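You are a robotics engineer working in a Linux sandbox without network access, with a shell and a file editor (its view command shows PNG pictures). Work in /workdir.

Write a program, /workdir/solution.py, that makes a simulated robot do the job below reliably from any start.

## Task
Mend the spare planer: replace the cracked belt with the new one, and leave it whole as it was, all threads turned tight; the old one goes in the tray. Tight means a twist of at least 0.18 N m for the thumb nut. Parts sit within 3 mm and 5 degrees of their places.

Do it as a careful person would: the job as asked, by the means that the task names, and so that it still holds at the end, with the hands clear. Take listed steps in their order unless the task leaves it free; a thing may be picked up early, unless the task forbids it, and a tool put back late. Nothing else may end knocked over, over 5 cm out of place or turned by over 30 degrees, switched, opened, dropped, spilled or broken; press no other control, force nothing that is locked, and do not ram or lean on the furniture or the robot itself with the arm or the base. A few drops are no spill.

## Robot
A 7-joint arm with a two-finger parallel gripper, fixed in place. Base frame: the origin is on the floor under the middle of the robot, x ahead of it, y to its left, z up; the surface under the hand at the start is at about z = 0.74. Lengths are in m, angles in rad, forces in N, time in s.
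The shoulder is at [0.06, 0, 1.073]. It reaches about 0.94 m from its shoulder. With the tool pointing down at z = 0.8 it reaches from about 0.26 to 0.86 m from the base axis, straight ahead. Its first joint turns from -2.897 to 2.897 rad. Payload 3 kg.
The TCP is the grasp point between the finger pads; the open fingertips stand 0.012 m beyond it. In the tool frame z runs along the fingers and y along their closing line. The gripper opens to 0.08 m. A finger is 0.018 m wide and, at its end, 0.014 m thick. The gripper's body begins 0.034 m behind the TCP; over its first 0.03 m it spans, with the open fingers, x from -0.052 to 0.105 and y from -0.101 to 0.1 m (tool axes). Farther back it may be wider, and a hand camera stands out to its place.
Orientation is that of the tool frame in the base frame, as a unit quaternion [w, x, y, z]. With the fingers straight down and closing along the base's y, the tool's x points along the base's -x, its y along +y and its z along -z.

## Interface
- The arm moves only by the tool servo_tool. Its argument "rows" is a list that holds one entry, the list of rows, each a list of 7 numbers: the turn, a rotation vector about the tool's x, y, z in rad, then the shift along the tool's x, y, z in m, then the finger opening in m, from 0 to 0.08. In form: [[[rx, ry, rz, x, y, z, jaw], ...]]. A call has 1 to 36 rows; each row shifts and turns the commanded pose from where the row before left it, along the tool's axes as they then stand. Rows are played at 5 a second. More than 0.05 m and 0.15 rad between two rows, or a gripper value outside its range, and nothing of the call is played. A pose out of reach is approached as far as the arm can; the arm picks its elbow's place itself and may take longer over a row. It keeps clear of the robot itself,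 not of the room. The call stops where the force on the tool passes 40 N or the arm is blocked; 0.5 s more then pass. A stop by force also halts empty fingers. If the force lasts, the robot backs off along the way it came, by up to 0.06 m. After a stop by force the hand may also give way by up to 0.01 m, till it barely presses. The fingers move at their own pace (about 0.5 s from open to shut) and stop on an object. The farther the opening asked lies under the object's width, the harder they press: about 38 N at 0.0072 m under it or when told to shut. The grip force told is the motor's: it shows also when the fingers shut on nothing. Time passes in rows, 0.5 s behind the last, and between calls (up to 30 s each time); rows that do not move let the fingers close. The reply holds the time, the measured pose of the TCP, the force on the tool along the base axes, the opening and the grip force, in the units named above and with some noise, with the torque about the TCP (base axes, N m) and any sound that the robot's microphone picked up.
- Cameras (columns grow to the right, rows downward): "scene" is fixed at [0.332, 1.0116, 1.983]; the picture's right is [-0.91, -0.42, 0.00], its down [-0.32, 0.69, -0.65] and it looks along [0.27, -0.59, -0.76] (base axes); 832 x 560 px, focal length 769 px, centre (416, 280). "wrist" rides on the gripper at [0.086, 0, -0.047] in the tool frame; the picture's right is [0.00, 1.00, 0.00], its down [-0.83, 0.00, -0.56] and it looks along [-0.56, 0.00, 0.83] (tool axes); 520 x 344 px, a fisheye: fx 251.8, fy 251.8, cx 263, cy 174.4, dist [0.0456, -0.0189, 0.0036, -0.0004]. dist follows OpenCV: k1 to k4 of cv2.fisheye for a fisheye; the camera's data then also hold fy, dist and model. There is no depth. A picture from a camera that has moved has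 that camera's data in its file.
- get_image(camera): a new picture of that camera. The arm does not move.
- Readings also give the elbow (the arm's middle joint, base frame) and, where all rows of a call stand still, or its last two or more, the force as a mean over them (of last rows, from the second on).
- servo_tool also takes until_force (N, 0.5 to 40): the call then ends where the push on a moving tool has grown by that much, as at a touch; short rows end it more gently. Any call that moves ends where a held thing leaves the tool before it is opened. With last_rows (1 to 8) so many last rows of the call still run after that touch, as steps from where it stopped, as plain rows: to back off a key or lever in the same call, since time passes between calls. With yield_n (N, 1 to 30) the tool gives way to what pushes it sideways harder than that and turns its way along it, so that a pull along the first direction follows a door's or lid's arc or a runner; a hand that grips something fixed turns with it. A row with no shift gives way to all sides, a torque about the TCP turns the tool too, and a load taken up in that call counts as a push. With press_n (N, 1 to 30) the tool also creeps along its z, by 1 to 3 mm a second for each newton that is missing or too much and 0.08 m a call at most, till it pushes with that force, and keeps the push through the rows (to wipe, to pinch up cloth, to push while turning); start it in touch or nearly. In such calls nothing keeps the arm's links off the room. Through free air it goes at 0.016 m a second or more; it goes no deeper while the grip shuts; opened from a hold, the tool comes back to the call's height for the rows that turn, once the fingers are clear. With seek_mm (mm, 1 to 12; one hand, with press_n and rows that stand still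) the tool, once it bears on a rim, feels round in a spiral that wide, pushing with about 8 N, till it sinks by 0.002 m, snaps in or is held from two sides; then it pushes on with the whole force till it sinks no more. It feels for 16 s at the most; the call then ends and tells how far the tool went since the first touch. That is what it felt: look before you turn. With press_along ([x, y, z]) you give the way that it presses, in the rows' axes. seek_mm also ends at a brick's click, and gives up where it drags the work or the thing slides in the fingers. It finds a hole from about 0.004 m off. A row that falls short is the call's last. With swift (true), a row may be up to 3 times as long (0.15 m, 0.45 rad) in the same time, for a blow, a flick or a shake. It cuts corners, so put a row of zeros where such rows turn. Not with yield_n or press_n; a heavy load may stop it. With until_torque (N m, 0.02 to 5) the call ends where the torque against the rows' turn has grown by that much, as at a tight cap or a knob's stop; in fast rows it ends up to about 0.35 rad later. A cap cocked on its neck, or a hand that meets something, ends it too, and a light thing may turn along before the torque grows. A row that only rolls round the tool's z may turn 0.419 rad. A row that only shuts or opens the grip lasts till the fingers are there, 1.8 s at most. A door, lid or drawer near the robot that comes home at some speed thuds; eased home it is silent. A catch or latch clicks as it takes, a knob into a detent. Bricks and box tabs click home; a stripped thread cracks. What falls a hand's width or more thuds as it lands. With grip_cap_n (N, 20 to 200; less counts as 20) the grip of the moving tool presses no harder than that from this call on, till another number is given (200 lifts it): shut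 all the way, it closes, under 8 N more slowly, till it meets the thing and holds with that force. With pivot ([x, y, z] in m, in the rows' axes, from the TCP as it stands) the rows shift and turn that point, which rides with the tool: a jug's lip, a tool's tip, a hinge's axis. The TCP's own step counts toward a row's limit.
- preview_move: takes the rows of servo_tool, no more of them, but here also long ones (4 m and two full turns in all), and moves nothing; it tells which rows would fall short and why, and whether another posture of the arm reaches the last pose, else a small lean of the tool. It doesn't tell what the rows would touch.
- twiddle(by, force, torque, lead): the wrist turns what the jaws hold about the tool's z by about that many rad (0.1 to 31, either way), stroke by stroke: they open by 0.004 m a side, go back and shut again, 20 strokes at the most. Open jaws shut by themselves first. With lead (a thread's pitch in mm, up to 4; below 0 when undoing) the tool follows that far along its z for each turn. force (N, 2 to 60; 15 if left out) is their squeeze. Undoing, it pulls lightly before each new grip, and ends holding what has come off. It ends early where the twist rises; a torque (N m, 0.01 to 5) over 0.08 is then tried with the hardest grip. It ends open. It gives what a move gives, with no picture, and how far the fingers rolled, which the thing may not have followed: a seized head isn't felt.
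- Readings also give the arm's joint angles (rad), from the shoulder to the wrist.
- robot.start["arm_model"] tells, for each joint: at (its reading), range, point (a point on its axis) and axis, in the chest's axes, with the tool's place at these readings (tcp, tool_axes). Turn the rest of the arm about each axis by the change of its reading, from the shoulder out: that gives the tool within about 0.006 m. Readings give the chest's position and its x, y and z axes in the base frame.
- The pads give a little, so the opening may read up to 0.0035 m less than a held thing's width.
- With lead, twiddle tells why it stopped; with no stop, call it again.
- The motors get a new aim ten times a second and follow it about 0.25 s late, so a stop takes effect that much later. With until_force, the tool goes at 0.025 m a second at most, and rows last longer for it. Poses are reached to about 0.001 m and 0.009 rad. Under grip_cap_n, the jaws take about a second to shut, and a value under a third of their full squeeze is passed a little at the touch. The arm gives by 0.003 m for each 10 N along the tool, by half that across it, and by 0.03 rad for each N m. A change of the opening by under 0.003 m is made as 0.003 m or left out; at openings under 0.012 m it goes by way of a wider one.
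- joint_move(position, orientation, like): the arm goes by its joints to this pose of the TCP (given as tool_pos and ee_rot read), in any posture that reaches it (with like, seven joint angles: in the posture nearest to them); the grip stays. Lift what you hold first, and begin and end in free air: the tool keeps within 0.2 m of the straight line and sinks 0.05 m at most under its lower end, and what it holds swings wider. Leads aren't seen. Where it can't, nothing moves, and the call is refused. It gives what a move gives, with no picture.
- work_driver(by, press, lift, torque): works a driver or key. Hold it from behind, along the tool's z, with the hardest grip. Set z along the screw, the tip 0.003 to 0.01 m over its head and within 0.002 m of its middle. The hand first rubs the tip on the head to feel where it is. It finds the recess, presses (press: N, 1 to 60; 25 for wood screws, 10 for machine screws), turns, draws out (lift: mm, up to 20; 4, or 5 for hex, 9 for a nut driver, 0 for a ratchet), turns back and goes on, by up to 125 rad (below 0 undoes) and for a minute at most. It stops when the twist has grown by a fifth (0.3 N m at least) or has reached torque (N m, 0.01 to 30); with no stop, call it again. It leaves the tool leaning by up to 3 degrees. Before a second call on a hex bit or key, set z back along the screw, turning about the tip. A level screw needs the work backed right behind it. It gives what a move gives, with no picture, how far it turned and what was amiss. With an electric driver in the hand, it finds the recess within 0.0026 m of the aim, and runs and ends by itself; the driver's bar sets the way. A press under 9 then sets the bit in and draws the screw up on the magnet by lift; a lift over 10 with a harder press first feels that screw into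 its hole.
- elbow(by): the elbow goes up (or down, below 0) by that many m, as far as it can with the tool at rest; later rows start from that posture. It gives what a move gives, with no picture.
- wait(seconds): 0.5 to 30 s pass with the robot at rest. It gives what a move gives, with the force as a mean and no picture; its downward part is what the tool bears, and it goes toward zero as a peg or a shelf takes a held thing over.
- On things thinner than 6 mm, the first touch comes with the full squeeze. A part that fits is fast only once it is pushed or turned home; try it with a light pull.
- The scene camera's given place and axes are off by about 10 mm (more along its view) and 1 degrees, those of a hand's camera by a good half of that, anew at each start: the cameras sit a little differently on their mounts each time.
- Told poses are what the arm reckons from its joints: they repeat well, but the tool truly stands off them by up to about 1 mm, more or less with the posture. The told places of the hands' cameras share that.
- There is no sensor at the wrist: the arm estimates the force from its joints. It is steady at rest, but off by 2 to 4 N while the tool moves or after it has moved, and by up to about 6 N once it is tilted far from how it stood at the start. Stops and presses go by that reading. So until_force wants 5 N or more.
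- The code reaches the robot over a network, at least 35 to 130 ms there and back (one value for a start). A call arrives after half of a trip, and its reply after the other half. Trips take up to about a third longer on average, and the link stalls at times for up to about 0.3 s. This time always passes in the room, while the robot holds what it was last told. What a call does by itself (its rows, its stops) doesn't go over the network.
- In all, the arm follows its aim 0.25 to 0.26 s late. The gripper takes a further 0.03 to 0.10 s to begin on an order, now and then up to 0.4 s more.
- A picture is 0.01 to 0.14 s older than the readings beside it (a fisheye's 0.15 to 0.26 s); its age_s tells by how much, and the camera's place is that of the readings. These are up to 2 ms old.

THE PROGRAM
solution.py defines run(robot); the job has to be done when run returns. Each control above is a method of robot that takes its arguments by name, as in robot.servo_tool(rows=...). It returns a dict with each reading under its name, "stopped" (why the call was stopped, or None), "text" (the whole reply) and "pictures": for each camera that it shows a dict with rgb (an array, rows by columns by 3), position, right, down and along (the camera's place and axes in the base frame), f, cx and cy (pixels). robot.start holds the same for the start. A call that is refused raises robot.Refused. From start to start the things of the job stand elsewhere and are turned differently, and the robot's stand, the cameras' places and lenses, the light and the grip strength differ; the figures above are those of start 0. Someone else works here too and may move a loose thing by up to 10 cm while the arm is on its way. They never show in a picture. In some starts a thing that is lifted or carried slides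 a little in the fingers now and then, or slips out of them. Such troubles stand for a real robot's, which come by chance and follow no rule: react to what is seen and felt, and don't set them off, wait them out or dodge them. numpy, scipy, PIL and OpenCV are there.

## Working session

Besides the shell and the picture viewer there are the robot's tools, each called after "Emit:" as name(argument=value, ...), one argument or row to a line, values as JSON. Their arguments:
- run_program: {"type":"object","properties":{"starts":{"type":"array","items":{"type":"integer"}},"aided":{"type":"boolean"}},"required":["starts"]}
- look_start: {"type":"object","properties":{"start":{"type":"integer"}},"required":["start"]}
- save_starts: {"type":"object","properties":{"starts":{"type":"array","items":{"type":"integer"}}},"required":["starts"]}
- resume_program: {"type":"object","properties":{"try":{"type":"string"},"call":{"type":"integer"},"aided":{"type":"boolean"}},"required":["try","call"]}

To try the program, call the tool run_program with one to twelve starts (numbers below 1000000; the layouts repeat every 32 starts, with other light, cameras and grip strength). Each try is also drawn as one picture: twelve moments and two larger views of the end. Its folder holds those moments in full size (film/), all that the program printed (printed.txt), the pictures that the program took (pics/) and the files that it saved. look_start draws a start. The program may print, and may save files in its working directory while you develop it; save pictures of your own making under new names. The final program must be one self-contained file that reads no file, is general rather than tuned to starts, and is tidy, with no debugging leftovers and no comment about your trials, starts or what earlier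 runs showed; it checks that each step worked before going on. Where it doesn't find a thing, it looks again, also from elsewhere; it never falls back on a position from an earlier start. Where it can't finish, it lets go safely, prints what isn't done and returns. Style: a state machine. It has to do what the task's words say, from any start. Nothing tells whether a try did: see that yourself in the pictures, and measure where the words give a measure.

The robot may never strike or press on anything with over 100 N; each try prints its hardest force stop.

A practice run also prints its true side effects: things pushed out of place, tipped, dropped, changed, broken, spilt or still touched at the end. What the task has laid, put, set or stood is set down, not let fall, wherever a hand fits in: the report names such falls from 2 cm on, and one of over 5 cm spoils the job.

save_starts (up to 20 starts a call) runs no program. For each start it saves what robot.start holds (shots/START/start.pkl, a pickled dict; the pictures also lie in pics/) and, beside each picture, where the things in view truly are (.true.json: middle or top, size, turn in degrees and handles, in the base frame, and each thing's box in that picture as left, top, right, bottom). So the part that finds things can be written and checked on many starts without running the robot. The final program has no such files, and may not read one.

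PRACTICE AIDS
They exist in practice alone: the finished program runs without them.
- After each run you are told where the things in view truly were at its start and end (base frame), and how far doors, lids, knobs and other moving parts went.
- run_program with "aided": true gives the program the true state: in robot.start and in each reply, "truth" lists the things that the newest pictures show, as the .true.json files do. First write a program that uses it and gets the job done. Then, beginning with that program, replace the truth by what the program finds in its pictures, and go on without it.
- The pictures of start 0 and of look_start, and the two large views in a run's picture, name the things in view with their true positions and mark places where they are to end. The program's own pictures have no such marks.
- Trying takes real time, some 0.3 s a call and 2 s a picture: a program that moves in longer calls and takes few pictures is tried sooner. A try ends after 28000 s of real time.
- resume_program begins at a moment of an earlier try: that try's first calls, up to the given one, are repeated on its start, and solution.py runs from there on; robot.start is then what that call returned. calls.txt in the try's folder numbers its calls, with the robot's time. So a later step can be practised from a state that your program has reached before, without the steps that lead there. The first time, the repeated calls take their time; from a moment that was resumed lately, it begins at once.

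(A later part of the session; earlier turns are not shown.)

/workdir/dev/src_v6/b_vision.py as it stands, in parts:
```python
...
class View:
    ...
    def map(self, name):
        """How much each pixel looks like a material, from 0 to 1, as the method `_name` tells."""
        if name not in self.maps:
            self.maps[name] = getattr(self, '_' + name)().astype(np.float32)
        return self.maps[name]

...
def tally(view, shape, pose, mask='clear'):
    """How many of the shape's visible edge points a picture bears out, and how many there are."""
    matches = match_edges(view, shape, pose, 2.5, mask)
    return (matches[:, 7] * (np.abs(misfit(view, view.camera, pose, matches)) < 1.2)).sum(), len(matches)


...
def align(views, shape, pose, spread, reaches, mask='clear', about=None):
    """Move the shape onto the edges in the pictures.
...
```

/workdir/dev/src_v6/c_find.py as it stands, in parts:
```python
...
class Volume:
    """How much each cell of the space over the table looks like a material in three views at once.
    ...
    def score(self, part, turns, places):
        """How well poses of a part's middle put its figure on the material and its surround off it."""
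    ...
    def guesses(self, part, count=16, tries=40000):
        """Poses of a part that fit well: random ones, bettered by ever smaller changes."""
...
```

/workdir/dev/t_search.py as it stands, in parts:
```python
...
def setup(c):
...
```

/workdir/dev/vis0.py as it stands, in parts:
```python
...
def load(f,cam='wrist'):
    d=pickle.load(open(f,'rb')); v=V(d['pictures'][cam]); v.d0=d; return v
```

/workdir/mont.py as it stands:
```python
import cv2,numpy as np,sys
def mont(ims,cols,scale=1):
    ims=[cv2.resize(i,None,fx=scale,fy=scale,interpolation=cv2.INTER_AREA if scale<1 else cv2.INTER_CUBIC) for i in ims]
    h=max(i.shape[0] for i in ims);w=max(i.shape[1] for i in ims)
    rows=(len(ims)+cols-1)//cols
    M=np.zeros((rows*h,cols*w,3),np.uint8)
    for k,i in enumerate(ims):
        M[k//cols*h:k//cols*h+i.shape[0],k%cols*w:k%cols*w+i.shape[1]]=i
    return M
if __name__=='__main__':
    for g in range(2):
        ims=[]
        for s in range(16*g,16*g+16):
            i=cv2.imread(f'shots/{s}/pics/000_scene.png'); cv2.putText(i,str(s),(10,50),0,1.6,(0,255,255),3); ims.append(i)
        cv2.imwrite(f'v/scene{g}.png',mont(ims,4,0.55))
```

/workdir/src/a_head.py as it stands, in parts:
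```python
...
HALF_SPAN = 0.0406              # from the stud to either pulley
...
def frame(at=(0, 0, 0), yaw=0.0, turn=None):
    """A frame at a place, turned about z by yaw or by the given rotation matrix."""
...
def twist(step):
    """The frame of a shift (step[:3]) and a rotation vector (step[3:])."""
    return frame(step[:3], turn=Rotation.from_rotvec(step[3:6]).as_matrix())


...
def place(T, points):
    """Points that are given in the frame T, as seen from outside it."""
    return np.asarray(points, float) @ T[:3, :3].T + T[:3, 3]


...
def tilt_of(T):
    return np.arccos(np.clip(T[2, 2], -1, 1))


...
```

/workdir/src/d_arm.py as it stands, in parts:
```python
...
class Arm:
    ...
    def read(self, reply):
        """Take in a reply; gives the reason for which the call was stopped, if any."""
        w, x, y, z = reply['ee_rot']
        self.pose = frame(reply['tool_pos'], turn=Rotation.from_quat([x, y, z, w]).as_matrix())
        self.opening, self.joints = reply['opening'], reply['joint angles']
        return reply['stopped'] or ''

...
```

```bash
cd /workdir && cat dev/t_search.py; cat mm.py; sed -n 1,200p src/b_vision.py
```

```text
import re
exec(open('dev/t_holds.py').read().split("if __name__")[0])
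def cases(runs):
    out=[]
    for run in runs:
        L=open(f'runs/{run}/log.txt').read().split('\n'); pics=[]; truth={}; seen=set(); epoch=0; st=None; mine=[]
        for l in L:
            if l.startswith('===') : st=int(re.search(r'call (\d+)',l)[1]); stn=l.split()[1]
            if 'DROP' in l or 'left the tool' in l or 'grip_cap' in l: epoch+=1
            m=re.match(r'  #(\d+) pic (.*)',l)
            if m:
                pics.append(int(m[1]))
                for n,c,y,t in (eval(m[2]) if m[2].strip() else []): truth[epoch,n]=(np.array(c),y,t)
            m=re.match(r"> search_round \('([a-z ]+)', (\d+), array\(\[(.*?)\]\), (None|'.*'), ([\d.]+)",l)
            if m:
                k=3 if m[4]=='None' else 6; at=tuple(float(x) for x in m[3].split(','))
                if (epoch,m[1],at) in seen: continue
                seen.add((epoch,m[1],at)); mine.append(dict(run=run,name=m[1],ns=pics[-k:],at=at,epoch=epoch,was=float(m[5]),state=(st,stn)))
        for c in mine: c['truth']=truth.get((c['epoch'],'belt' if c['name']=='new belt' else c['name']))
        out+=mine
    return out
def setup(c):
    b=Job(R()); s=pickle.load(open(f"runs/{c['run']}/state_{c['state'][0]:04d}_{c['state'][1]}.pkl",'rb'))
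    if s['drive'] is None: s=load_state(c['run'])
    b.drive,b.tray,b.card=s['drive'],s['tray'],s['card']
    for p,q in zip(b.parts,s['parts']): p.fitted=q[2]
    part=[p for p in b.parts if p.name==c['name']][0]; part.fitted=False
    if part is not b.nut and c['state'][1]!='survey': b.nut.fitted=False
    fx=b.fixtures(); pt=place(b.cradle,[c['at'][0]/1e3,c['at'][1]/1e3,0]); pt[2]=ground(fx,pt[None])[0]
    return b,part,fx,pt,[lv(c['run'],n) for n in c['ns']]
def off(c,part,pose):
    if pose is None or c['truth'] is None: return 999,99
    mid=part.middle if part.name!='thumb nut' else np.array([0,0,.0075]); t=np.degrees(tilt_of(pose)); tt=c['truth'][2] or 0
    if 'belt' in part.name and 'cover' not in part.name: t,tt=min(t,180-t),min(tt,180-tt)
    return round(np.linalg.norm(place(pose,mid)-c['truth'][0])*1e3),round(abs(t-tt))
RUNS=sorted(f[5:-8] for f in glob.glob('runs/02[6-9]_*/log.txt')+glob.glob('runs/0[3-9]*/log.txt'))
if __name__=='__main__':
    name=sys.argv[1]
    for i,c in enumerate(cases(RUNS)):
        if c['name']!=name or c['state'][1]=='survey': continue
        b,part,fx,pt,vs=setup(c); t0=time.time()
        pos=c['truth'] is not None and np.linalg.norm(c['truth'][0][:2]-pt[:2])<.17
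        if not pos and (len(sys.argv)<3 or c['was']<.42): continue
        pose,bk=find_part(vs[:3],part,pt,.18,fx); s=f"{i} {c['run'][1:]} {c['ns'][0]} {'+' if pos else '-'} far {off(c,part,pose)} {bk:.2f}"
        if len(vs)>3 and pose is not None:
            pose,bk=find_part(vs,part,place(pose,part.middle),.08,fx); s+=f" near {off(c,part,pose)} {bk:.2f}"
        print(s,f"was {c['was']}",(place(inverse(b.cradle),c['truth'][0])*1e3).round() if pos else '',c['truth'][2] if pos else '',f"{time.time()-t0:.0f}s",flush=True)
import sys,cv2,glob
from mont import mont
# usage: mm.py out cols scale files...
out,cols,scale=sys.argv[1],int(sys.argv[2]),float(sys.argv[3])
ims=[]
for f in sys.argv[4:]:
    i=cv2.imread(f); cv2.putText(i,f.split('/')[-1][:-4],(4,14),0,0.45,(0,255,255),1); ims.append(i)
cv2.imwrite(out,mont(ims,cols,scale))


# ------------------------------------------------------------------------------ pictures

def ramp(value, low, high):
    """0 at `low`, 1 at `high`, and even between them."""
    return np.clip((value - low) / (high - low), 0, 1)


class View:
    """A picture with its camera.  `mount` corrects the camera's told place and `gains` its colours."""

    def __init__(self, picture, mount=None, gains=1.0, tool=None, opening=0.0):
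        axes = np.array([picture['right'], picture['down'], picture['along']], float).T
        left, _, right = np.linalg.svd(axes)
        self.told = frame(picture['position'], turn=left @ right)
        self.mount = np.eye(4) if mount is None else mount
        self.gains, self.tool, self.opening = gains, tool, opening
        self.focal = np.array([picture['f'], picture.get('fy', picture['f'])])
        self.centre = np.array([picture['cx'], picture['cy']]) - 0.5
        self.dist = picture.get('dist')
        self.rgb = cv2.GaussianBlur(np.asarray(picture['rgb'], np.float32), (0, 0), 0.6)
        self.maps = {}

    @property
    def camera(self):
        return self.told @ self.mount

    @property
    def eye(self):
        return self.camera[:3, 3]

    def pixels(self, seen):
        """Pixels of points that are given in the camera's frame."""
        if self.dist is None:
            return seen[..., :2] / np.maximum(seen[..., 2:], 1e-6) * self.focal + self.centre
        radius = np.hypot(seen[..., 0], seen[..., 1]) + 1e-12
        angle = np.minimum(np.arctan2(radius, seen[..., 2]), 1.8)
        bent = angle * np.polyval([*self.dist[::-1], 1.0], angle ** 2)
        return seen[..., :2] * (bent / radius)[..., None] * self.focal + self.centre

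    def project(self, points):
        return self.pixels(place(inverse(self.camera), points))

    def read(self, image, pixels):
        """Values of an image at a two-dimensional array of pixels; 0 outside."""
        pixels = pixels.astype(np.float32)
        return cv2.remap(image, pixels[..., 0], pixels[..., 1], cv2.INTER_LINEAR)

    def map(self, name):
        """How much each pixel looks like a material, from 0 to 1, as the method `_name` tells."""
        if name not in self.maps:
            self.maps[name] = getattr(self, '_' + name)().astype(np.float32)
        return self.maps[name]

    def _tints(self):
        """Per pixel: red over green, green over blue, and brightness."""
        r, g, b = np.moveaxis(self.rgb * self.gains, 2, 0)
        return np.dstack([(r - g) / (r + g + 16), (g - b) / (g + b + 16), np.maximum(np.maximum(r, g), b)])

    def _yellow(self):
        red, yellow, _ = np.moveaxis(self.map('tints'), 2, 0)
        return ramp(yellow - 0.8 * np.abs(red - 0.04), 0.04, 0.22)

    def _brass(self):
        red, yellow, bright = np.moveaxis(self.map('tints'), 2, 0)
        glare = 0.1 * ramp(bright, 150, 240)
        return ramp(yellow + glare - 0.9 * np.maximum(np.abs(red - 0.04) - 0.04, 0), 0.09, 0.22)

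    def _teal(self):
        red, yellow, _ = np.moveaxis(self.map('tints'), 2, 0)
        return ramp(-red - np.abs(yellow + 0.06), 0.03, 0.25)

    def _black(self):
        red, yellow, bright = np.moveaxis(self.map('tints'), 2, 0)
        return ramp(red + yellow, 0.03, -0.035) * ramp(yellow - red, 0.07, 0.025) * ramp(bright, 170, 70)

    def _dark(self):
        return ramp(np.log(self.map('tints')[..., 2] + 10), np.log(170), np.log(30))

    def _dull(self):
        red, yellow, _ = np.moveaxis(self.map('tints'), 2, 0)
        return ramp(np.hypot(red - 0.035, yellow - 0.025), 0.13, 0.045)

    def _rubber(self):
        """Not bounded by 1, so that an edge between two dark things shows as well."""
        return np.maximum(np.log(200 / (self.map('tints')[..., 2] + 10)), 0) / 0.75 + 0.4 * self.map('dull')

    def _streak(self):
        """Narrow dull bands that are darker than what lies on both sides of them."""
        bright = self.map('tints')[..., 2]
        speck, band = (cv2.getStructuringElement(cv2.MORPH_ELLIPSE, (size, size)) for size in (3, 21))
        depth = cv2.morphologyEx(cv2.morphologyEx(np.log(bright + 10), cv2.MORPH_OPEN, speck), cv2.MORPH_BLACKHAT, band)
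        return ramp(depth, 0.05, 0.3) * (0.2 + 0.8 * self.map('dull')) * ramp(bright, 130, 80)

    def _grey(self):
        red, yellow, _ = np.moveaxis(self.map('tints'), 2, 0)
        return ramp(np.abs(red + 0.005), 0.06, 0.025) * ramp(yellow, 0.16, 0.1)

    def _white(self):
        return self.map('grey') * ramp(self.map('tints')[..., 2], 60, 105)

    def _table(self):
        red, yellow, bright = np.moveaxis(self.map('tints'), 2, 0)
        return ramp(np.abs(red - 0.06), 0.055, 0.04) * ramp(np.abs(yellow - 0.01), 0.08, 0.06) * (bright > 30)

    def _housing(self):
        red, yellow, _ = np.moveaxis(self.map('tints'), 2, 0)
        return ramp(-red - np.abs(yellow + 0.06), 0.12, 0.3)

    def _clear(self):
        """1 where the lens shows the room, 0 outside its circle and on the robot's hand."""
        clear = self.map('lens').copy()
        if self.tool is not None:
            for side in (-1, 1):
                for outline in FINGER:
                    corners = [[x, side * (self.opening / 2 + y), z] for x, y, z in outline]
                    hull = cv2.convexHull(self.project(place(self.tool, corners)).round().astype(np.int32))
                    cv2.fillConvexPoly(clear, hull, 0.0)
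            clear[-24:] = 0
        return cv2.erode(clear, np.ones((5, 5), np.uint8))

    def _lens(self):
        rows, columns = self.rgb.shape[:2]
        lens = np.zeros((rows, columns))
        lens[3:-3, 3:-3] = 1
        if self.dist is not None:
            v, u = np.mgrid[:rows, :columns]
            lens *= np.hypot(u - self.centre[0], v - self.centre[1]) < 1.02 * self.focal[0]
        return lens


def colour_gains(views, points):
    """Gains that undo the camera's cast and exposure, judged by the commonest colour at points of the table."""
    colours = []
    for view in views:
        pixels = view.project(points)[None]
        colours.append(view.read(view.rgb, pixels)[view.read(view.map('clear'), pixels) > 0.99])
    colours = np.vstack(colours + [TABLE_COLOUR]) + 1.0
    hues = np.log(colours[:, ::2] / colours[:, 1:2])
    alike = np.linalg.norm(hues[:, None] - hues[None], axis=2) < 0.05
    return TABLE_COLOUR / np.median(colours[alike[alike.sum(1).argmax()]], axis=0)


# Pad and shank of a finger as convex bodies; y counts outward from the pad's face.
FINGER = [[(x, y, z) for x in (-0.011, 0.011) for y in (-0.001, 0.017) for z in (0.013, -0.012)],
          [(x, y, z) for x in (-0.012, 0.012)
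           for y, z in ((0, -0.008), (0.02, -0.002), (0.045, -0.034), (0.01, -0.034))]]


# ------------------------------------------------------------------------------ outlines

class Rim:
    """The contour of a prism, or a flat outline; a material with a minus lies outside it.

    With `side` 1 it shows only from above, with -1 only from below.
    """

    def __init__(self, outline, low, high, material=None, inner=False, side=0):
        self.points, self.normals = outline[0], -outline[1] if inner else outline[1]
        self.low, self.high, self.material, self.inner, self.side = low, high, material, inner, side

    def showing(self, facing, cap, up):
        """Which points of the upper or lower edge show, and the directions that lead off the material there."""
        if self.low == self.high:
            return np.full(len(facing), cap), self.normals
        return (facing > 0) != cap, self.normals + up * Z

    def edges(self, eye):
        """Points, tangents and outward directions of the edges that show from the eye."""
        if self.side and self.side * unit(eye - self.high * Z)[2] < 0.25:
            return np.zeros((0, 9))
        facing = (unit(eye - self.points) * self.normals).sum(1)
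        found = []
        for z, up, other in ((self.high, 1, self.low), (self.low, -1, self.high)):
            cap = up * (eye[2] - z) > 0
            shows, outward = self.showing(facing, cap, up)
            points = self.points + z * Z
            if self.inner and not cap:
                mouth = points + (eye - points) * min((other - z) / (eye[2] - z - 1e-9 * up), 1)
                shows &= (mouth @ self.normals.T - (self.points * self.normals).sum(1)).min(1) > 0.001
            found.append(np.c_[points, np.cross(Z, self.normals), outward][shows])
        return np.vstack(found)


class Wall(Rim):
    """The side of a prism, as a band that is darker than the faces next to it."""

    def showing(self, facing, cap, up):
        return facing > 0.15, np.tile(up * Z, (len(facing), 1))


class Sheet:
    """The four edges of a rectangle that leans back from its foot."""

    def __init__(self, width, height, lean, material):
        points, normals = oblong(height, width, 0.01)
        slope = twist([0, 0, 0, 0, -lean, 0])
        self.lines = np.c_[place(slope, points + height / 2 * X), place(slope, np.cross(Z, normals)),
                           place(slope, normals)]
```

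```bash
cd /workdir && sed -n 200,366p src/b_vision.py; cat dev/t_holds.py | head -40; cat > /tmp/show.py <<'E'
import sys,pickle,cv2,numpy as np
sys.path.insert(0,'/workdir')
from mont import mont
ims=[]
for a in sys.argv[2:]:
    run,n=a.split(':'); d=pickle.load(open(f'/workdir/runs/{run}/view_{int(n):04d}.pkl','rb'))[0]
    i=cv2.imdecode(d['rgb'],1)[...,::-1].copy(); cv2.putText(i,a,(4,14),0,0.45,(0,255,255),1); ims.append(i)
cv2.imwrite(sys.argv[1],mont(ims,3,1.0))
E
python3 /tmp/show.py v/lean.png 055_start25:142 055_start25:145 055_start25:148 055_start25:151 055_start25:154 055_start25:157 055_start8:178 055_start8:181 055_start8:184 055_start8:187 055_start8:190 055_start8:193
```

```text
                           place(slope, normals)]
        self.material = material

    def edges(self, eye):
        return self.lines


class Shape:
    """A rigid thing as a set of rims; `hiders` are upright cylinders (x, radius, low, high) on it."""

    def __init__(self, *rims, hiders=()):
        self.rims, self.hiders = rims, hiders

    def edges(self, eye):
        for rim in self.rims:
            edges = rim.edges(eye)
            for at, radius, low, high in self.hiders:
                for z in np.linspace(low, high, 4):
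                    share = (z - edges[:, 2]) / (eye[2] - edges[:, 2])
                    passing = edges[:, :3] + (eye - edges[:, :3]) * share[:, None]
                    hidden = np.hypot(passing[:, 0] - at, passing[:, 1]) < radius
                    edges = edges[~(hidden & (edges[:, 2] < low) & (share < 1))]
            if len(edges):
                yield rim, edges


COVER_RIM = Rim(oval(0.02635), 0, 0.0244, 'black')
COVER = Shape(COVER_RIM, Wall(oval(0.0238), 0, 0.0224, 'dark', inner=True, side=-1))
NUT = Shape(Rim(circle(0.0127, 0.0015), 0.004, 0.015, 'brass'), Rim(circle(0.003, 0.001), 0.015, 0.015, 'dark', side=1),
            Rim(circle(0.003, 0.001), 0, 0, 'dark', side=-1))
NEW_BELT = Shape(Rim(oval(0.0206), 0, 0.012, 'yellow'), Rim(oval(0.0176), 0, 0.012, 'yellow', inner=True))
OLD_BELT = Shape(Wall(oval(0.0206), 0, 0.012, 'rubber'), Wall(oval(0.0176), 0, 0.012, 'rubber', inner=True))
CLOSED_DRIVE = Shape(COVER_RIM, Rim(circle(0.0128), 0.04, 0.04), hiders=[(0, 0.0145, 0.026, 0.04)])
OPEN_DRIVE = Shape(Rim(oval(0.0263), -0.0005, -0.0005, '-teal'),
                   Rim(circle(0.0145, at=-HALF_SPAN), 0.0202, 0.0202),
                   Rim(circle(0.0085, at=HALF_SPAN), 0.0202, 0.0202),
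                   Rim(circle(0.0048, at=-HALF_SPAN), 0.0207, 0.0207),
                   Rim(circle(0.0048, at=HALF_SPAN), 0.0207, 0.0207),
                   hiders=[(-HALF_SPAN, 0.018, 0.002, 0.018), (HALF_SPAN, 0.012, 0.002, 0.018),
                           (0, 0.004, 0.021, STUD_TOP)])
TRAY = Shape(Wall(oblong(*TRAY_INSIDE, 0.008), TRAY_FLOOR_Z - TABLE_Z, TRAY_HEIGHT, 'dark', inner=True))
CARD = Shape(Sheet(*CARD_SIZE, CARD_LEAN, 'white'))


# ------------------------------------------------------------------------------ fitting

def match_edges(view, shape, pose, reach, mask='clear'):
    """Look for the shape's edges within `reach` pixels of where the pose puts them.

    Gives rows of: point on the shape (3), normal in the picture (2), pixel found (2), weight.
    """
    seen = inverse(view.camera) @ pose
    steps = np.arange(-reach - 3, reach + 3.01, 0.5)
    rows = [np.zeros((0, 8))]
    for rim, edges in shape.edges(inverse(seen)[:3, 3]):
        points = edges[:, :3]
        pixel = view.pixels(place(seen, points))
        along = unit(view.pixels(place(seen, points + 1e-4 * edges[:, 3:6])) - pixel)
        outward = view.pixels(place(seen, points + 1e-4 * edges[:, 6:9])) - pixel
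        normal = np.c_[along[:, 1], -along[:, 0]]
        normal *= np.sign((normal * outward).sum(1))[:, None]
        line = pixel[:, None] + steps[None, :, None] * normal[:, None]
        colour = sum(view.read(view.rgb, line + k * along[:, None]) for k in (-1.2, 0, 1.2)) / 3
        slope = np.linalg.norm(colour[:, 7:-5] - colour[:, 5:-7], axis=2)
        level = np.linalg.norm(colour[:, 6:-6], axis=2) + 40
        contrast = slope / level
        merit = np.sqrt(contrast)
        if rim.material:
            like = view.read(view.map(rim.material.lstrip('-')), line)
            drop = (like[:, 2:-10] - like[:, 10:-2]) * (-1 if rim.material[0] == '-' else 1)
            merit = merit * (0.05 + ramp(drop, 0, 0.4))
        offsets = steps[6:-6]
        best = np.argmax(merit * np.exp(-0.5 * (offsets / (reach + 0.5)) ** 2), axis=1)
        index = np.arange(len(best))
        for _ in range(2):
            best = np.clip(best, 1, len(offsets) - 2)
            best = best - 1 + np.argmax([slope[index, best + k] for k in (-1, 0, 1)], axis=0)
        inside = (best > 0) & (best < len(offsets) - 1)
        best = np.clip(best, 1, len(offsets) - 2)
        before, peak, after = (slope[index, best + k] for k in (-1, 0, 1))
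        offset = offsets[best] + 0.25 * np.clip((before - after) / (before - 2 * peak + after - 1e-9), -1, 1)
        weight = ramp(merit[index, best], 0.04, 0.2) * inside
        usable = view.read(view.map(mask), pixel[:, None])[:, 0] > 0.99
        rows.append(np.c_[points, normal, pixel + offset[:, None] * normal, weight][usable])
    return np.vstack(rows)


def misfit(view, camera, pose, matches):
    """Distances in pixels between the matched edges and the shape at the pose."""
    pixel = view.pixels(place(inverse(camera) @ pose, matches[:, :3]))
    return ((pixel - matches[:, 5:7]) * matches[:, 3:5]).sum(1)


def solve(residuals, weights, spread, tolerance):
    """Robust Gauss-Newton from zero; `spread` is how far each unknown is expected to go."""
    free = np.flatnonzero(spread)
    x = np.zeros(len(spread))
    base = residuals(x)
    slopes = np.array([(residuals(np.eye(len(x))[k] * 1e-5) - base) / 1e-5 for k in free]).T
    scale = np.asarray(spread, float)[free]
    for _ in range(6):
        w = weights / (1 + ((base + slopes @ x[free]) / tolerance) ** 2) ** 2
        normal = slopes.T @ (slopes * w[:, None]) + np.diag(1 / scale ** 2)
        x[free] = -np.linalg.solve(normal, slopes.T @ (w * base))
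    return x


FLAT = (0.01, 0.01, 0, 0, 0, 0.1)       # a thing that lies on a known level
LEVEL = (0.01, 0.01, 0.005, 0, 0, 0.1)
LOOSE = (0.01, 0.01, 0.01, 0.1, 0.1, 0.1)


def tally(view, shape, pose, mask='clear'):
    """How many of the shape's visible edge points a picture bears out, and how many there are."""
    matches = match_edges(view, shape, pose, 2.5, mask)
    return (matches[:, 7] * (np.abs(misfit(view, view.camera, pose, matches)) < 1.2)).sum(), len(matches)


def support(views, shape, pose, mask='clear'):
    """The share of the shape's visible edges that the pictures bear out."""
    hits, count = np.sum([tally(view, shape, pose, mask) for view in views], axis=0)
    return hits / max(count, 20 * len(views))


def align(views, shape, pose, spread, reaches, mask='clear', about=None):
    """Move the shape onto the edges in the pictures.

    The spread counts along the shape's own axes, or along those of the frame `about`.
    """
    def moved(step):
        return pose @ twist(step) if about is None else about @ twist(step) @ inverse(about) @ pose

    for reach in reaches:
        matches = [match_edges(view, shape, pose, reach, mask) for view in views]
        if sum(map(len, matches)) < 8:
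            break
        step = solve(lambda x: np.concatenate([misfit(view, view.camera, moved(x), m)
                                               for view, m in zip(views, matches)]),
                     np.concatenate([m[:, 7] for m in matches]), spread, 0.5 * reach)
        pose = moved(step)
    return pose


def fit(views, shape, pose, spread=FLAT, reaches=(8, 5, 3, 2, 2), mask='clear', about=None):
    """The aligned pose of a shape and the support for it."""
    pose = align(views, shape, pose, spread, reaches, mask, about)
    return pose, support(views, shape, pose, mask)


def fit_around(views, shape, pose, nudges, spread=FLAT, reaches=(8, 5, 3, 2, 2), mask='clear'):
    """The best of several fits that begin at the pose changed by each nudge."""
    fits = [fit(views, shape, pose @ twist(np.array(nudge, float)), spread, reaches, mask) for nudge in nudges]
    return max(fits, key=lambda found: found[1])


def calibrate(views, shape, pose, mount, reaches):
    """Fit the camera's mount and the pose of a level shape to views from several sides."""
    for reach in reaches:
        matches = [match_edges(view, shape, pose, reach) for view in views]
        step = solve(lambda x: np.concatenate([misfit(view, view.camera @ twist(x[6:]), pose @ twist(x[:6]), m)
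                                               for view, m in zip(views, matches)]),
                     np.concatenate([m[:, 7] for m in matches]),
                     FLAT + (0.004,) * 3 + (0.012,) * 3, max(0.5 * reach, 1.2))
        pose, mount = pose @ twist(step[:6]), mount @ twist(step[6:])
        for view in views:
            view.mount = mount
    return pose, mount
exec(open('dev/common.py').read())
class R:
    start=dict(ee_rot=[0,0,1,0],tool_pos=[.5,0,1.],opening=.08,stopped=None,**{'joint angles':[0]*7})
    def preview_move(s,**k): return dict(text='')
def bench(run='022_start15'):
    b=Job(R()); s=load_state(run); b.drive,b.tray,b.card=s['drive'],s['tray'],s['card']; return b
def show(t): p=posture(t); return f"z {p[2]*1e3:.0f} yaw {np.degrees(p[3]):.0f} lean {np.degrees(lean_of(t)):.0f}"
if __name__=='__main__':
  b=bench()
  for p in b.parts[:3]:
    p.pose=b.seat(p); t0=time.time(); t,h=b.best_hold(p); print(p.name,show(t),round(h.cost,2),h.tool[:3,3].round(4),round(time.time()-t0,2))
  for p in b.parts: p.fitted=False; p.pose=None
  for p,at,yaw,rot in [(b.nut,(-.16,0),0,(0,0,0)),(b.nut,(-.072,0),0,(np.pi,0,0)),(b.nut,(-.2,.1),.5,(np.pi/2,0,0)),(b.nut,(-.072,.1),0,(np.pi/2,0,0)),(b.nut,(-.072,.1),1.57,(np.pi/2,0,0)),(b.nut,(-.2,.1),.5,(.54,0,0)),
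     (b.cover,(-.16,-.1),0,(0,0,0)),(b.cover,(-.1,-.1),1.5,(0,0,0)),(b.cover,(-.2,-.1),.3,(np.pi,0,0)),(b.cover,(-.1,-.1),1.3,(np.pi,0,0)),(b.cover,(-.2,-.1),.3,(np.pi/2,0,0)),
     (b.new_belt,(0,.25),0,(0,0,0)),(b.new_belt,(.12,.23),1,(0,0,0)),(b.new_belt,(-.09,0),1.57,(0,0,0)),(b.new_belt,(-.2,0),.5,(np.pi/2,0,0)),(b.new_belt,(-.2,0),.5,(.8,0,0)),(b.old_belt,(.025,-.293),1.5,(0,0,0))]:
    P=b.cradle@frame([*at,0],yaw)@twist(np.r_[0,0,0,rot])@frame(-p.middle); lev=TRAY_FLOOR_Z if p is b.old_belt else TABLE_Z; p.put_at(resting(P,place(P,p.points),lev),lev); t0=time.time()
    try:
        t,h=b.best_hold(p); out=f"{show(t)} cost {h.cost:.1f} at {(h.tool[:3,3]*1e3).round()} open {h.opening} hook {h.width is None} askew {np.degrees(lean_of(h.tool)):.0f} ({time.time()-t0:.1f}s)"
        if h.width:
            b.held,p.hold,p.grip=p,h,h.grip; t0=time.time()
            tg=[(abs(np.sin(y))*.5,b.cradle@frame([x,0,0],y)) for x in (-.165,-.19) for y in np.radians(range(0,360,30))]
            t,_=b.choose(b.lay_options(p,tg,(0,-12,12)),b.blocks(),b.blocks()); out+=f" -> lay {show(t)} give {np.degrees(tilt_of(t@p.grip)):.0f} ({time.time()-t0:.1f}s)"
    except Trouble as e: out=str(e)
    print(p.name,at,yaw,np.degrees(rot[0]).round(),out); p.pose=None; b.held=None
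```

View /workdir/v/lean.png

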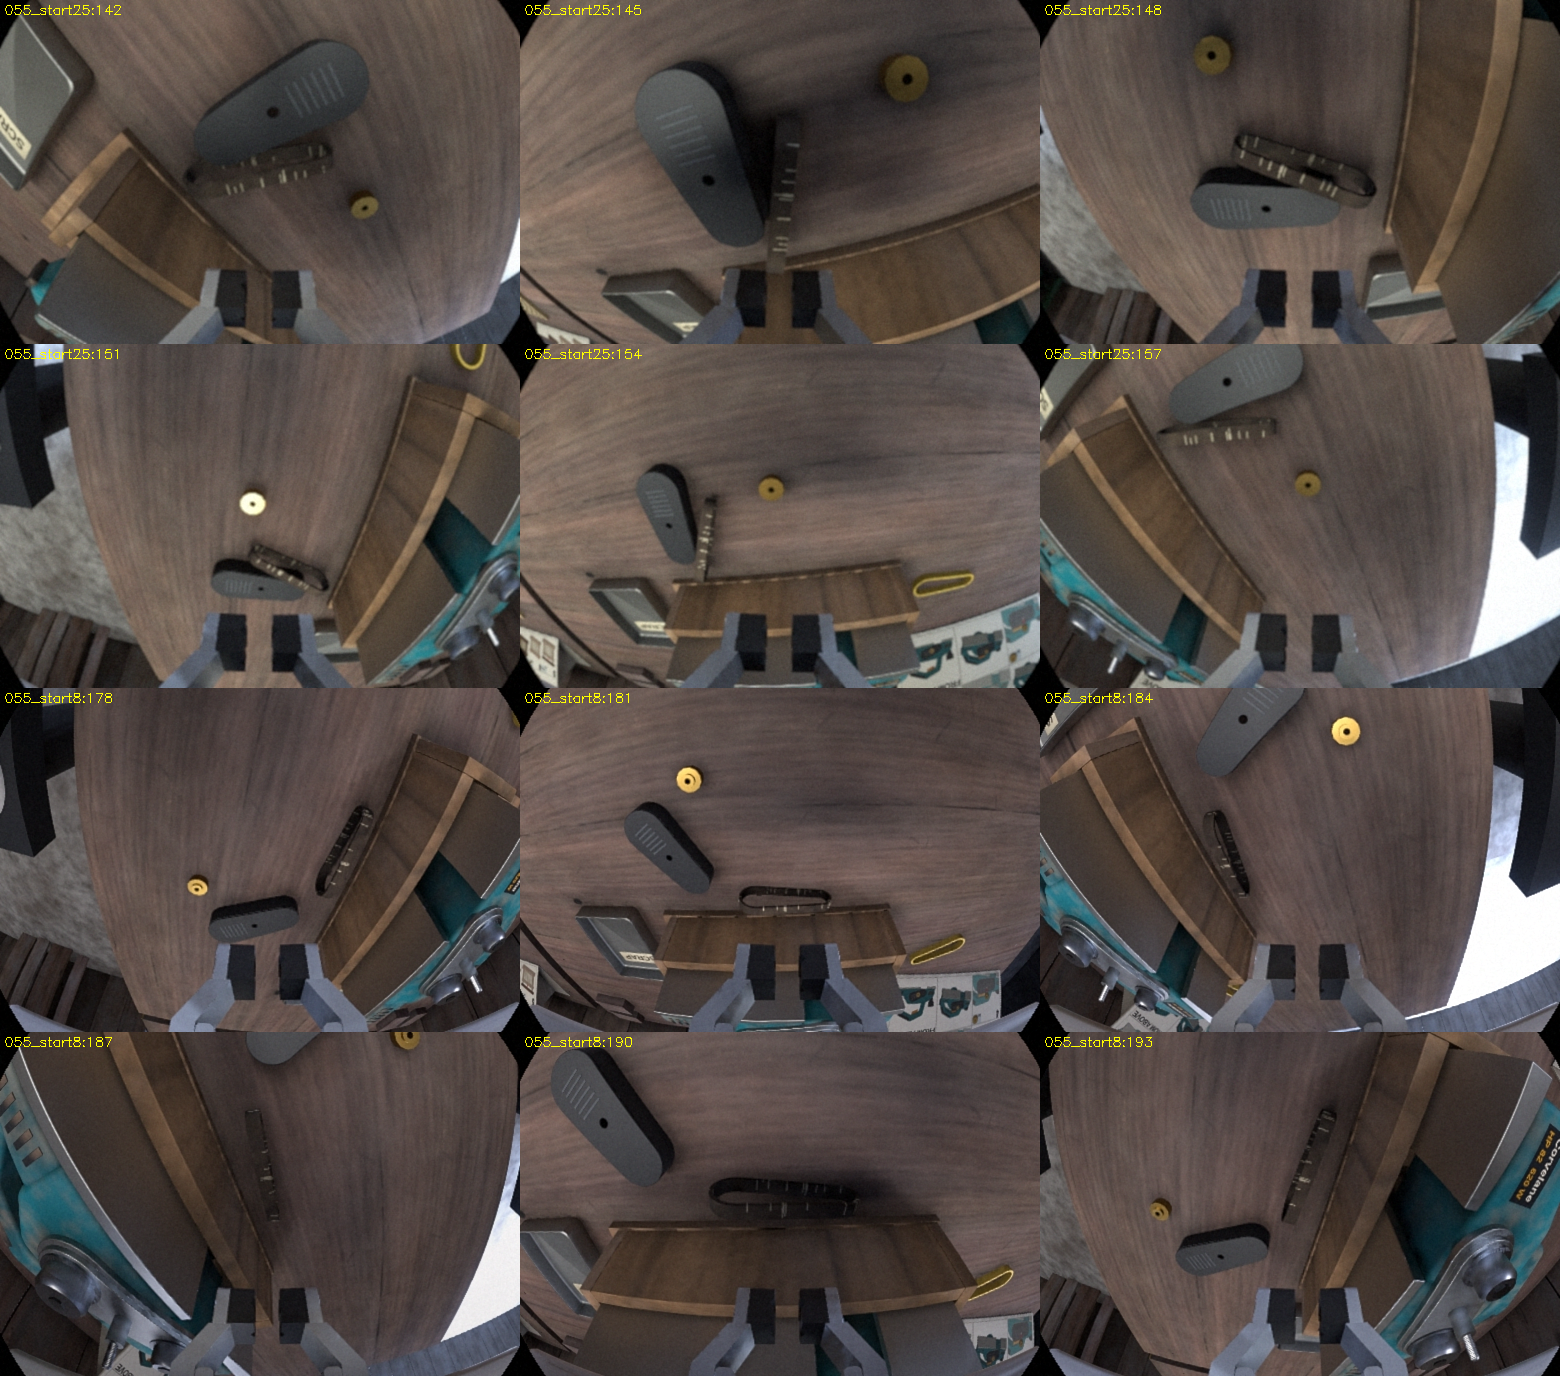

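```bash
cd /workdir && cat dev/common.py; cat > dev/t_side.py <<'E'
exec(open('dev/t_search.py').read().split("if __name__")[0])
def onside(centre, yaw_deg, part):
    out=[]
    for flip in (0, np.pi):
        for s in (1,-1):
            out.append(frame(centre, np.radians(yaw_deg)+flip)@twist([0,0,0,s*np.pi/2,0,0])@twist([0,0,0,0,0,np.arcsin(.003/HALF_SPAN)*-s])@frame(-part.middle))
    return out
if __name__=='__main__':
  for run,ns,at,centre,yaw in (('055_start25',[142,145,148],(-92,-45),[0.559,-0.167,0.758],-23),('055_start25',[151,154,157],(-180,0),[0.559,-0.167,0.758],-23),('055_start8',[178,181,184],(-180,0),[0.602,-0.018,0.758],-97),('055_start8',[187,190,193],(-90,0),[0.602,-0.018,0.758],-97)):
    st=sorted(glob.glob(f'runs/{run}/state_*pull_old*'))[1]
    c=dict(run=run,name='cracked belt',ns=ns,at=at,state=(int(st.split('state_')[1][:4]),'pull_old_belt'))
    b,part,fx,pt,vs=setup(c)
    vol=Volume(vs,part.material,pt,.18,fx)
    best=None
    for g in onside(centre,yaw,part):
        mid=g@frame(part.middle)
        p=align(vs,part.shape,g,(0.01,)*3+(0.2,)*3,(7,5,3,2),about=mid)
        t=[tally(v,part.shape,p) for v in vs]
        print(run,ns,'true start',(place(p,part.middle)*1e3).round(),round(np.degrees(tilt_of(p))),[(round(h),n) for h,n in t],'vol',round(vol.score(part,p[:3,:3],place(p,part.middle)),3), 'low', round(place(p,part.points)[:,2].min(),4))
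    for g in vol.guesses(part)[:8]:
        print('   guess',(place(g,part.middle)*1e3).round(),round(np.degrees(tilt_of(g))),round(vol.score(part,g[:3,:3],place(g,part.middle)),3))
    cv2.imwrite(f'v/streak_{run}_{ns[0]}.png',np.hstack([(v.map('streak')*255).astype(np.uint8) for v in vs]))
E
python3 dev/t_side.py; python3 mm.py v/st.png 1 1.0 v/streak_055*.png
```

```text
import pickle,glob,sys,time,json
exec(''.join(open(f).read() for f in sorted(glob.glob('src/*.py'))))
sys.path.insert(0,'.'); from mont import mont
np.set_printoptions(legacy='1.25',suppress=True,linewidth=200)
src=open('dev/t_cal.py').read(); exec(src[src.index('def ld('):src.index('if __name__')])
def err(T,c,yaw,off=0.0):
    return ((place(T,[off,0,0])-c)[:2]*1e3).round(1).tolist(),round(np.degrees(wrap(yaw_of(T)-yaw)),1)
def lv(run,n):
    d,mount,tool,opening,T=pickle.load(open(f'runs/{run}/view_{n:04d}.pkl','rb')); d=dict(d); d['rgb']=cv2.imdecode(d['rgb'],1)
    v=View(d,mount,1.0,tool,opening); v.truth=T
    if run not in GAINS: GAINS[run]=gains_of(run)
    v.gains=GAINS[run]; return v
GAINS={}
def load_state(run):
    f=sorted(glob.glob(f'runs/{run}/state_*.pkl')); return pickle.load(open(f[min(1,len(f)-1)],'rb'))
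def gains_of(run):
    GAINS[run]=1.0; s=load_state(run)
    if s['drive'] is None or run=='022_start30':
        v=lv(run,3); return colour_gains([v],np.r_[v.truth['belt cover']['centre'][:2],TABLE_Z]+AROUND)
    C=lifted(s['drive'],TABLE_Z)@frame(yaw=-DRIVE_SKEW)
    return colour_gains([lv(run,n) for n in views_of(run) if n<34],place(C,grid(-.26,-.14,-.16,.16,0)))
def views_of(run): return [int(f[-8:-4]) for f in sorted(glob.glob(f'runs/{run}/view_*.pkl'))]
HALF={'belt':.006,'cracked belt':.006,'belt cover':.0125,'thumb nut':.0075}
def tp(v,name):
    t=v.truth[name]; return frame(np.array(t['centre'])-HALF[name]*Z,np.radians(t['yaw'])+np.pi)@frame([0 if name=='thumb nut' else .003,0,0])
def plain(v,scale=1,tag=''):
    a=cv2.resize((255*(np.clip(v.rgb,0,255)/255)**.7).astype(np.uint8)[...,::-1],None,fx=scale,fy=scale,interpolation=cv2.INTER_CUBIC); cv2.putText(a,str(tag),(4,16),0,.55,(0,255,255),1); return a
def crop(a,v,point,half,scale):
    c=((v.project(point)+.5)*scale).astype(int); b=cv2.copyMakeBorder(a,half,half,half,half,0); c=np.clip(c,0,[a.shape[1],a.shape[0]]); return b[c[1]:c[1]+2*half,c[0]:c[0]+2*half]Traceback (most recent call last):
  File "/workdir/dev/t_side.py", line 1, in <module>
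    exec(open('dev/t_search.py').read().split("if __name__")[0])
    ~~~~^^^^^^^^^^^^^^^^^^^^^^^^^^^^^^^^^^^^^^^^^^^^^^^^^^^^^^^^
  File "<string>", line 2
    exec(open('dev/t_holds.py').read().split("
                                             ^
SyntaxError: unterminated string literal (detected at line 2)
[ WARN:0@0.012] global loadsave.cpp:275 findDecoder imread_('v/streak_055*.png'): can't open/read file: check file path/integrity
Traceback (most recent call last):
  File "/workdir/mm.py", line 8, in <module>
    cv2.imwrite(out,mont(ims,cols,scale))
                    ~~~~^^^^^^^^^^^^^^^^
  File "/workdir/mont.py", line 3, in mont
    ims=[cv2.resize(i,None,fx=scale,fy=scale,interpolation=cv2.INTER_AREA if scale<1 else cv2.INTER_CUBIC) for i in ims]
         ~~~~~~~~~~^^^^^^^^^^^^^^^^^^^^^^^^^^^^^^^^^^^^^^^^^^^^^^^^^^^^^^^^^^^^^^^^^^^^^^^^^^^^^^^^^^^^^^^
cv2.error: OpenCV(4.12.0) /io/opencv/modules/imgproc/src/resize.cpp:4208: error: (-215:Assertion failed) !ssize.empty() in function 'resize'
```

View /workdir/v/st.png

```text
The path /workdir/v/st.png does not exist. Please provide a valid path.
```

```bash
cd /workdir && sed -i '1s/.*/exec(open("dev\/t_search.py").read().split("\\nif __name__")[0])/' dev/t_side.py && python3 dev/t_side.py; python3 mm.py v/st.png 1 1.0 v/streak_055*.png
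```

```text
055_start25 [142, 145, 148] true start [ 556. -164.  759.] 96 [(12, 155), (39, 126), (44, 161)] vol 0.126 low 0.737
055_start25 [142, 145, 148] true start [ 556. -164.  759.] 84 [(12, 155), (40, 126), (44, 161)] vol 0.108 low 0.7371
055_start25 [142, 145, 148] true start [ 559. -166.  756.] 89 [(35, 159), (18, 72), (54, 159)] vol 0.02 low 0.7369
055_start25 [142, 145, 148] true start [ 559. -166.  756.] 92 [(35, 159), (18, 72), (55, 159)] vol 0.02 low 0.7369
   guess [642. -96. 762.] 32 0.28
   guess [ 630. -347.  768.] 73 0.278
   guess [ 640. -103.  763.] 35 0.277
   guess [641. -88. 762.] 32 0.267
   guess [ 614. -109.  746.] 8 0.262
   guess [ 646. -101.  753.] 14 0.259
   guess [614. -92. 747.] 10 0.255
   guess [ 616. -149.  748.] 3 0.239
055_start25 [151, 154, 157] true start [ 558. -169.  754.] 102 [(68, 163), (43, 149), (28, 86)] vol -0.116 low 0.7347
055_start25 [151, 154, 157] true start [ 559. -169.  754.] 78 [(68, 163), (45, 150), (28, 86)] vol -0.117 low 0.7347
055_start25 [151, 154, 157] true start [ 558. -165.  754.] 96 [(64, 160), (49, 125), (26, 126)] vol 0.04 low 0.7356
055_start25 [151, 154, 157] true start [ 558. -165.  754.] 84 [(64, 160), (51, 125), (26, 126)] vol 0.05 low 0.7355
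   guess [ 500. -153.  755.] 9 0.369
   guess [ 556. -166.  762.] 137 0.362
   guess [ 518. -157.  754.] 20 0.356
   guess [ 519. -156.  763.] 10 0.346
   guess [ 498. -152.  758.] 13 0.323
   guess [ 515. -187.  763.] 15 0.322
   guess [643. -90. 757.] 27 0.318
   guess [615. -43. 747.] 8 0.314
055_start8 [178, 181, 184] true start [602. -17. 757.] 89 [(66, 160), (86, 162), (59, 151)] vol 0.035 low 0.7391
055_start8 [178, 181, 184] true start [602. -17. 757.] 92 [(67, 160), (85, 162), (61, 152)] vol 0.038 low 0.739
055_start8 [178, 181, 184] true start [601. -18. 757.] 87 [(72, 151), (111, 165), (72, 145)] vol 0.226 low 0.7386
055_start8 [178, 181, 184] true start [601. -18. 757.] 93 [(73, 151), (112, 165), (72, 145)] vol 0.227 low 0.7386
   guess [616. -19. 744.] 5 0.49
   guess [609. -22. 761.] 136 0.448
   guess [613. -15. 751.] 8 0.434
   guess [601. -16. 770.] 122 0.432
   guess [616. -33. 747.] 12 0.429
   guess [598. -34. 773.] 51 0.394
   guess [615.  11. 752.] 3 0.377
   guess [611. -50. 755.] 28 0.356
055_start8 [187, 190, 193] true start [602. -15. 756.] 93 [(55, 124), (62, 159), (62, 126)] vol 0.135 low 0.7369
055_start8 [187, 190, 193] true start [602. -15. 756.] 87 [(54, 124), (62, 159), (63, 126)] vol 0.137 low 0.7369
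055_start8 [187, 190, 193] true start [602. -17. 758.] 91 [(59, 126), (58, 161), (75, 124)] vol 0.111 low 0.74
055_start8 [187, 190, 193] true start [602. -17. 758.] 89 [(59, 126), (58, 161), (75, 124)] vol 0.111 low 0.74
   guess [613. -20. 758.] 4 0.331
   guess [613. -17. 747.] 10 0.306
   guess [613.  -6. 763.] 16 0.291
   guess [615.  -2. 753.] 168 0.289
   guess [616. -79. 750.] 7 0.289
   guess [617. -63. 748.] 168 0.284
   guess [616. -65. 749.] 7 0.275
   guess [616. -47. 746.] 2 0.258
```

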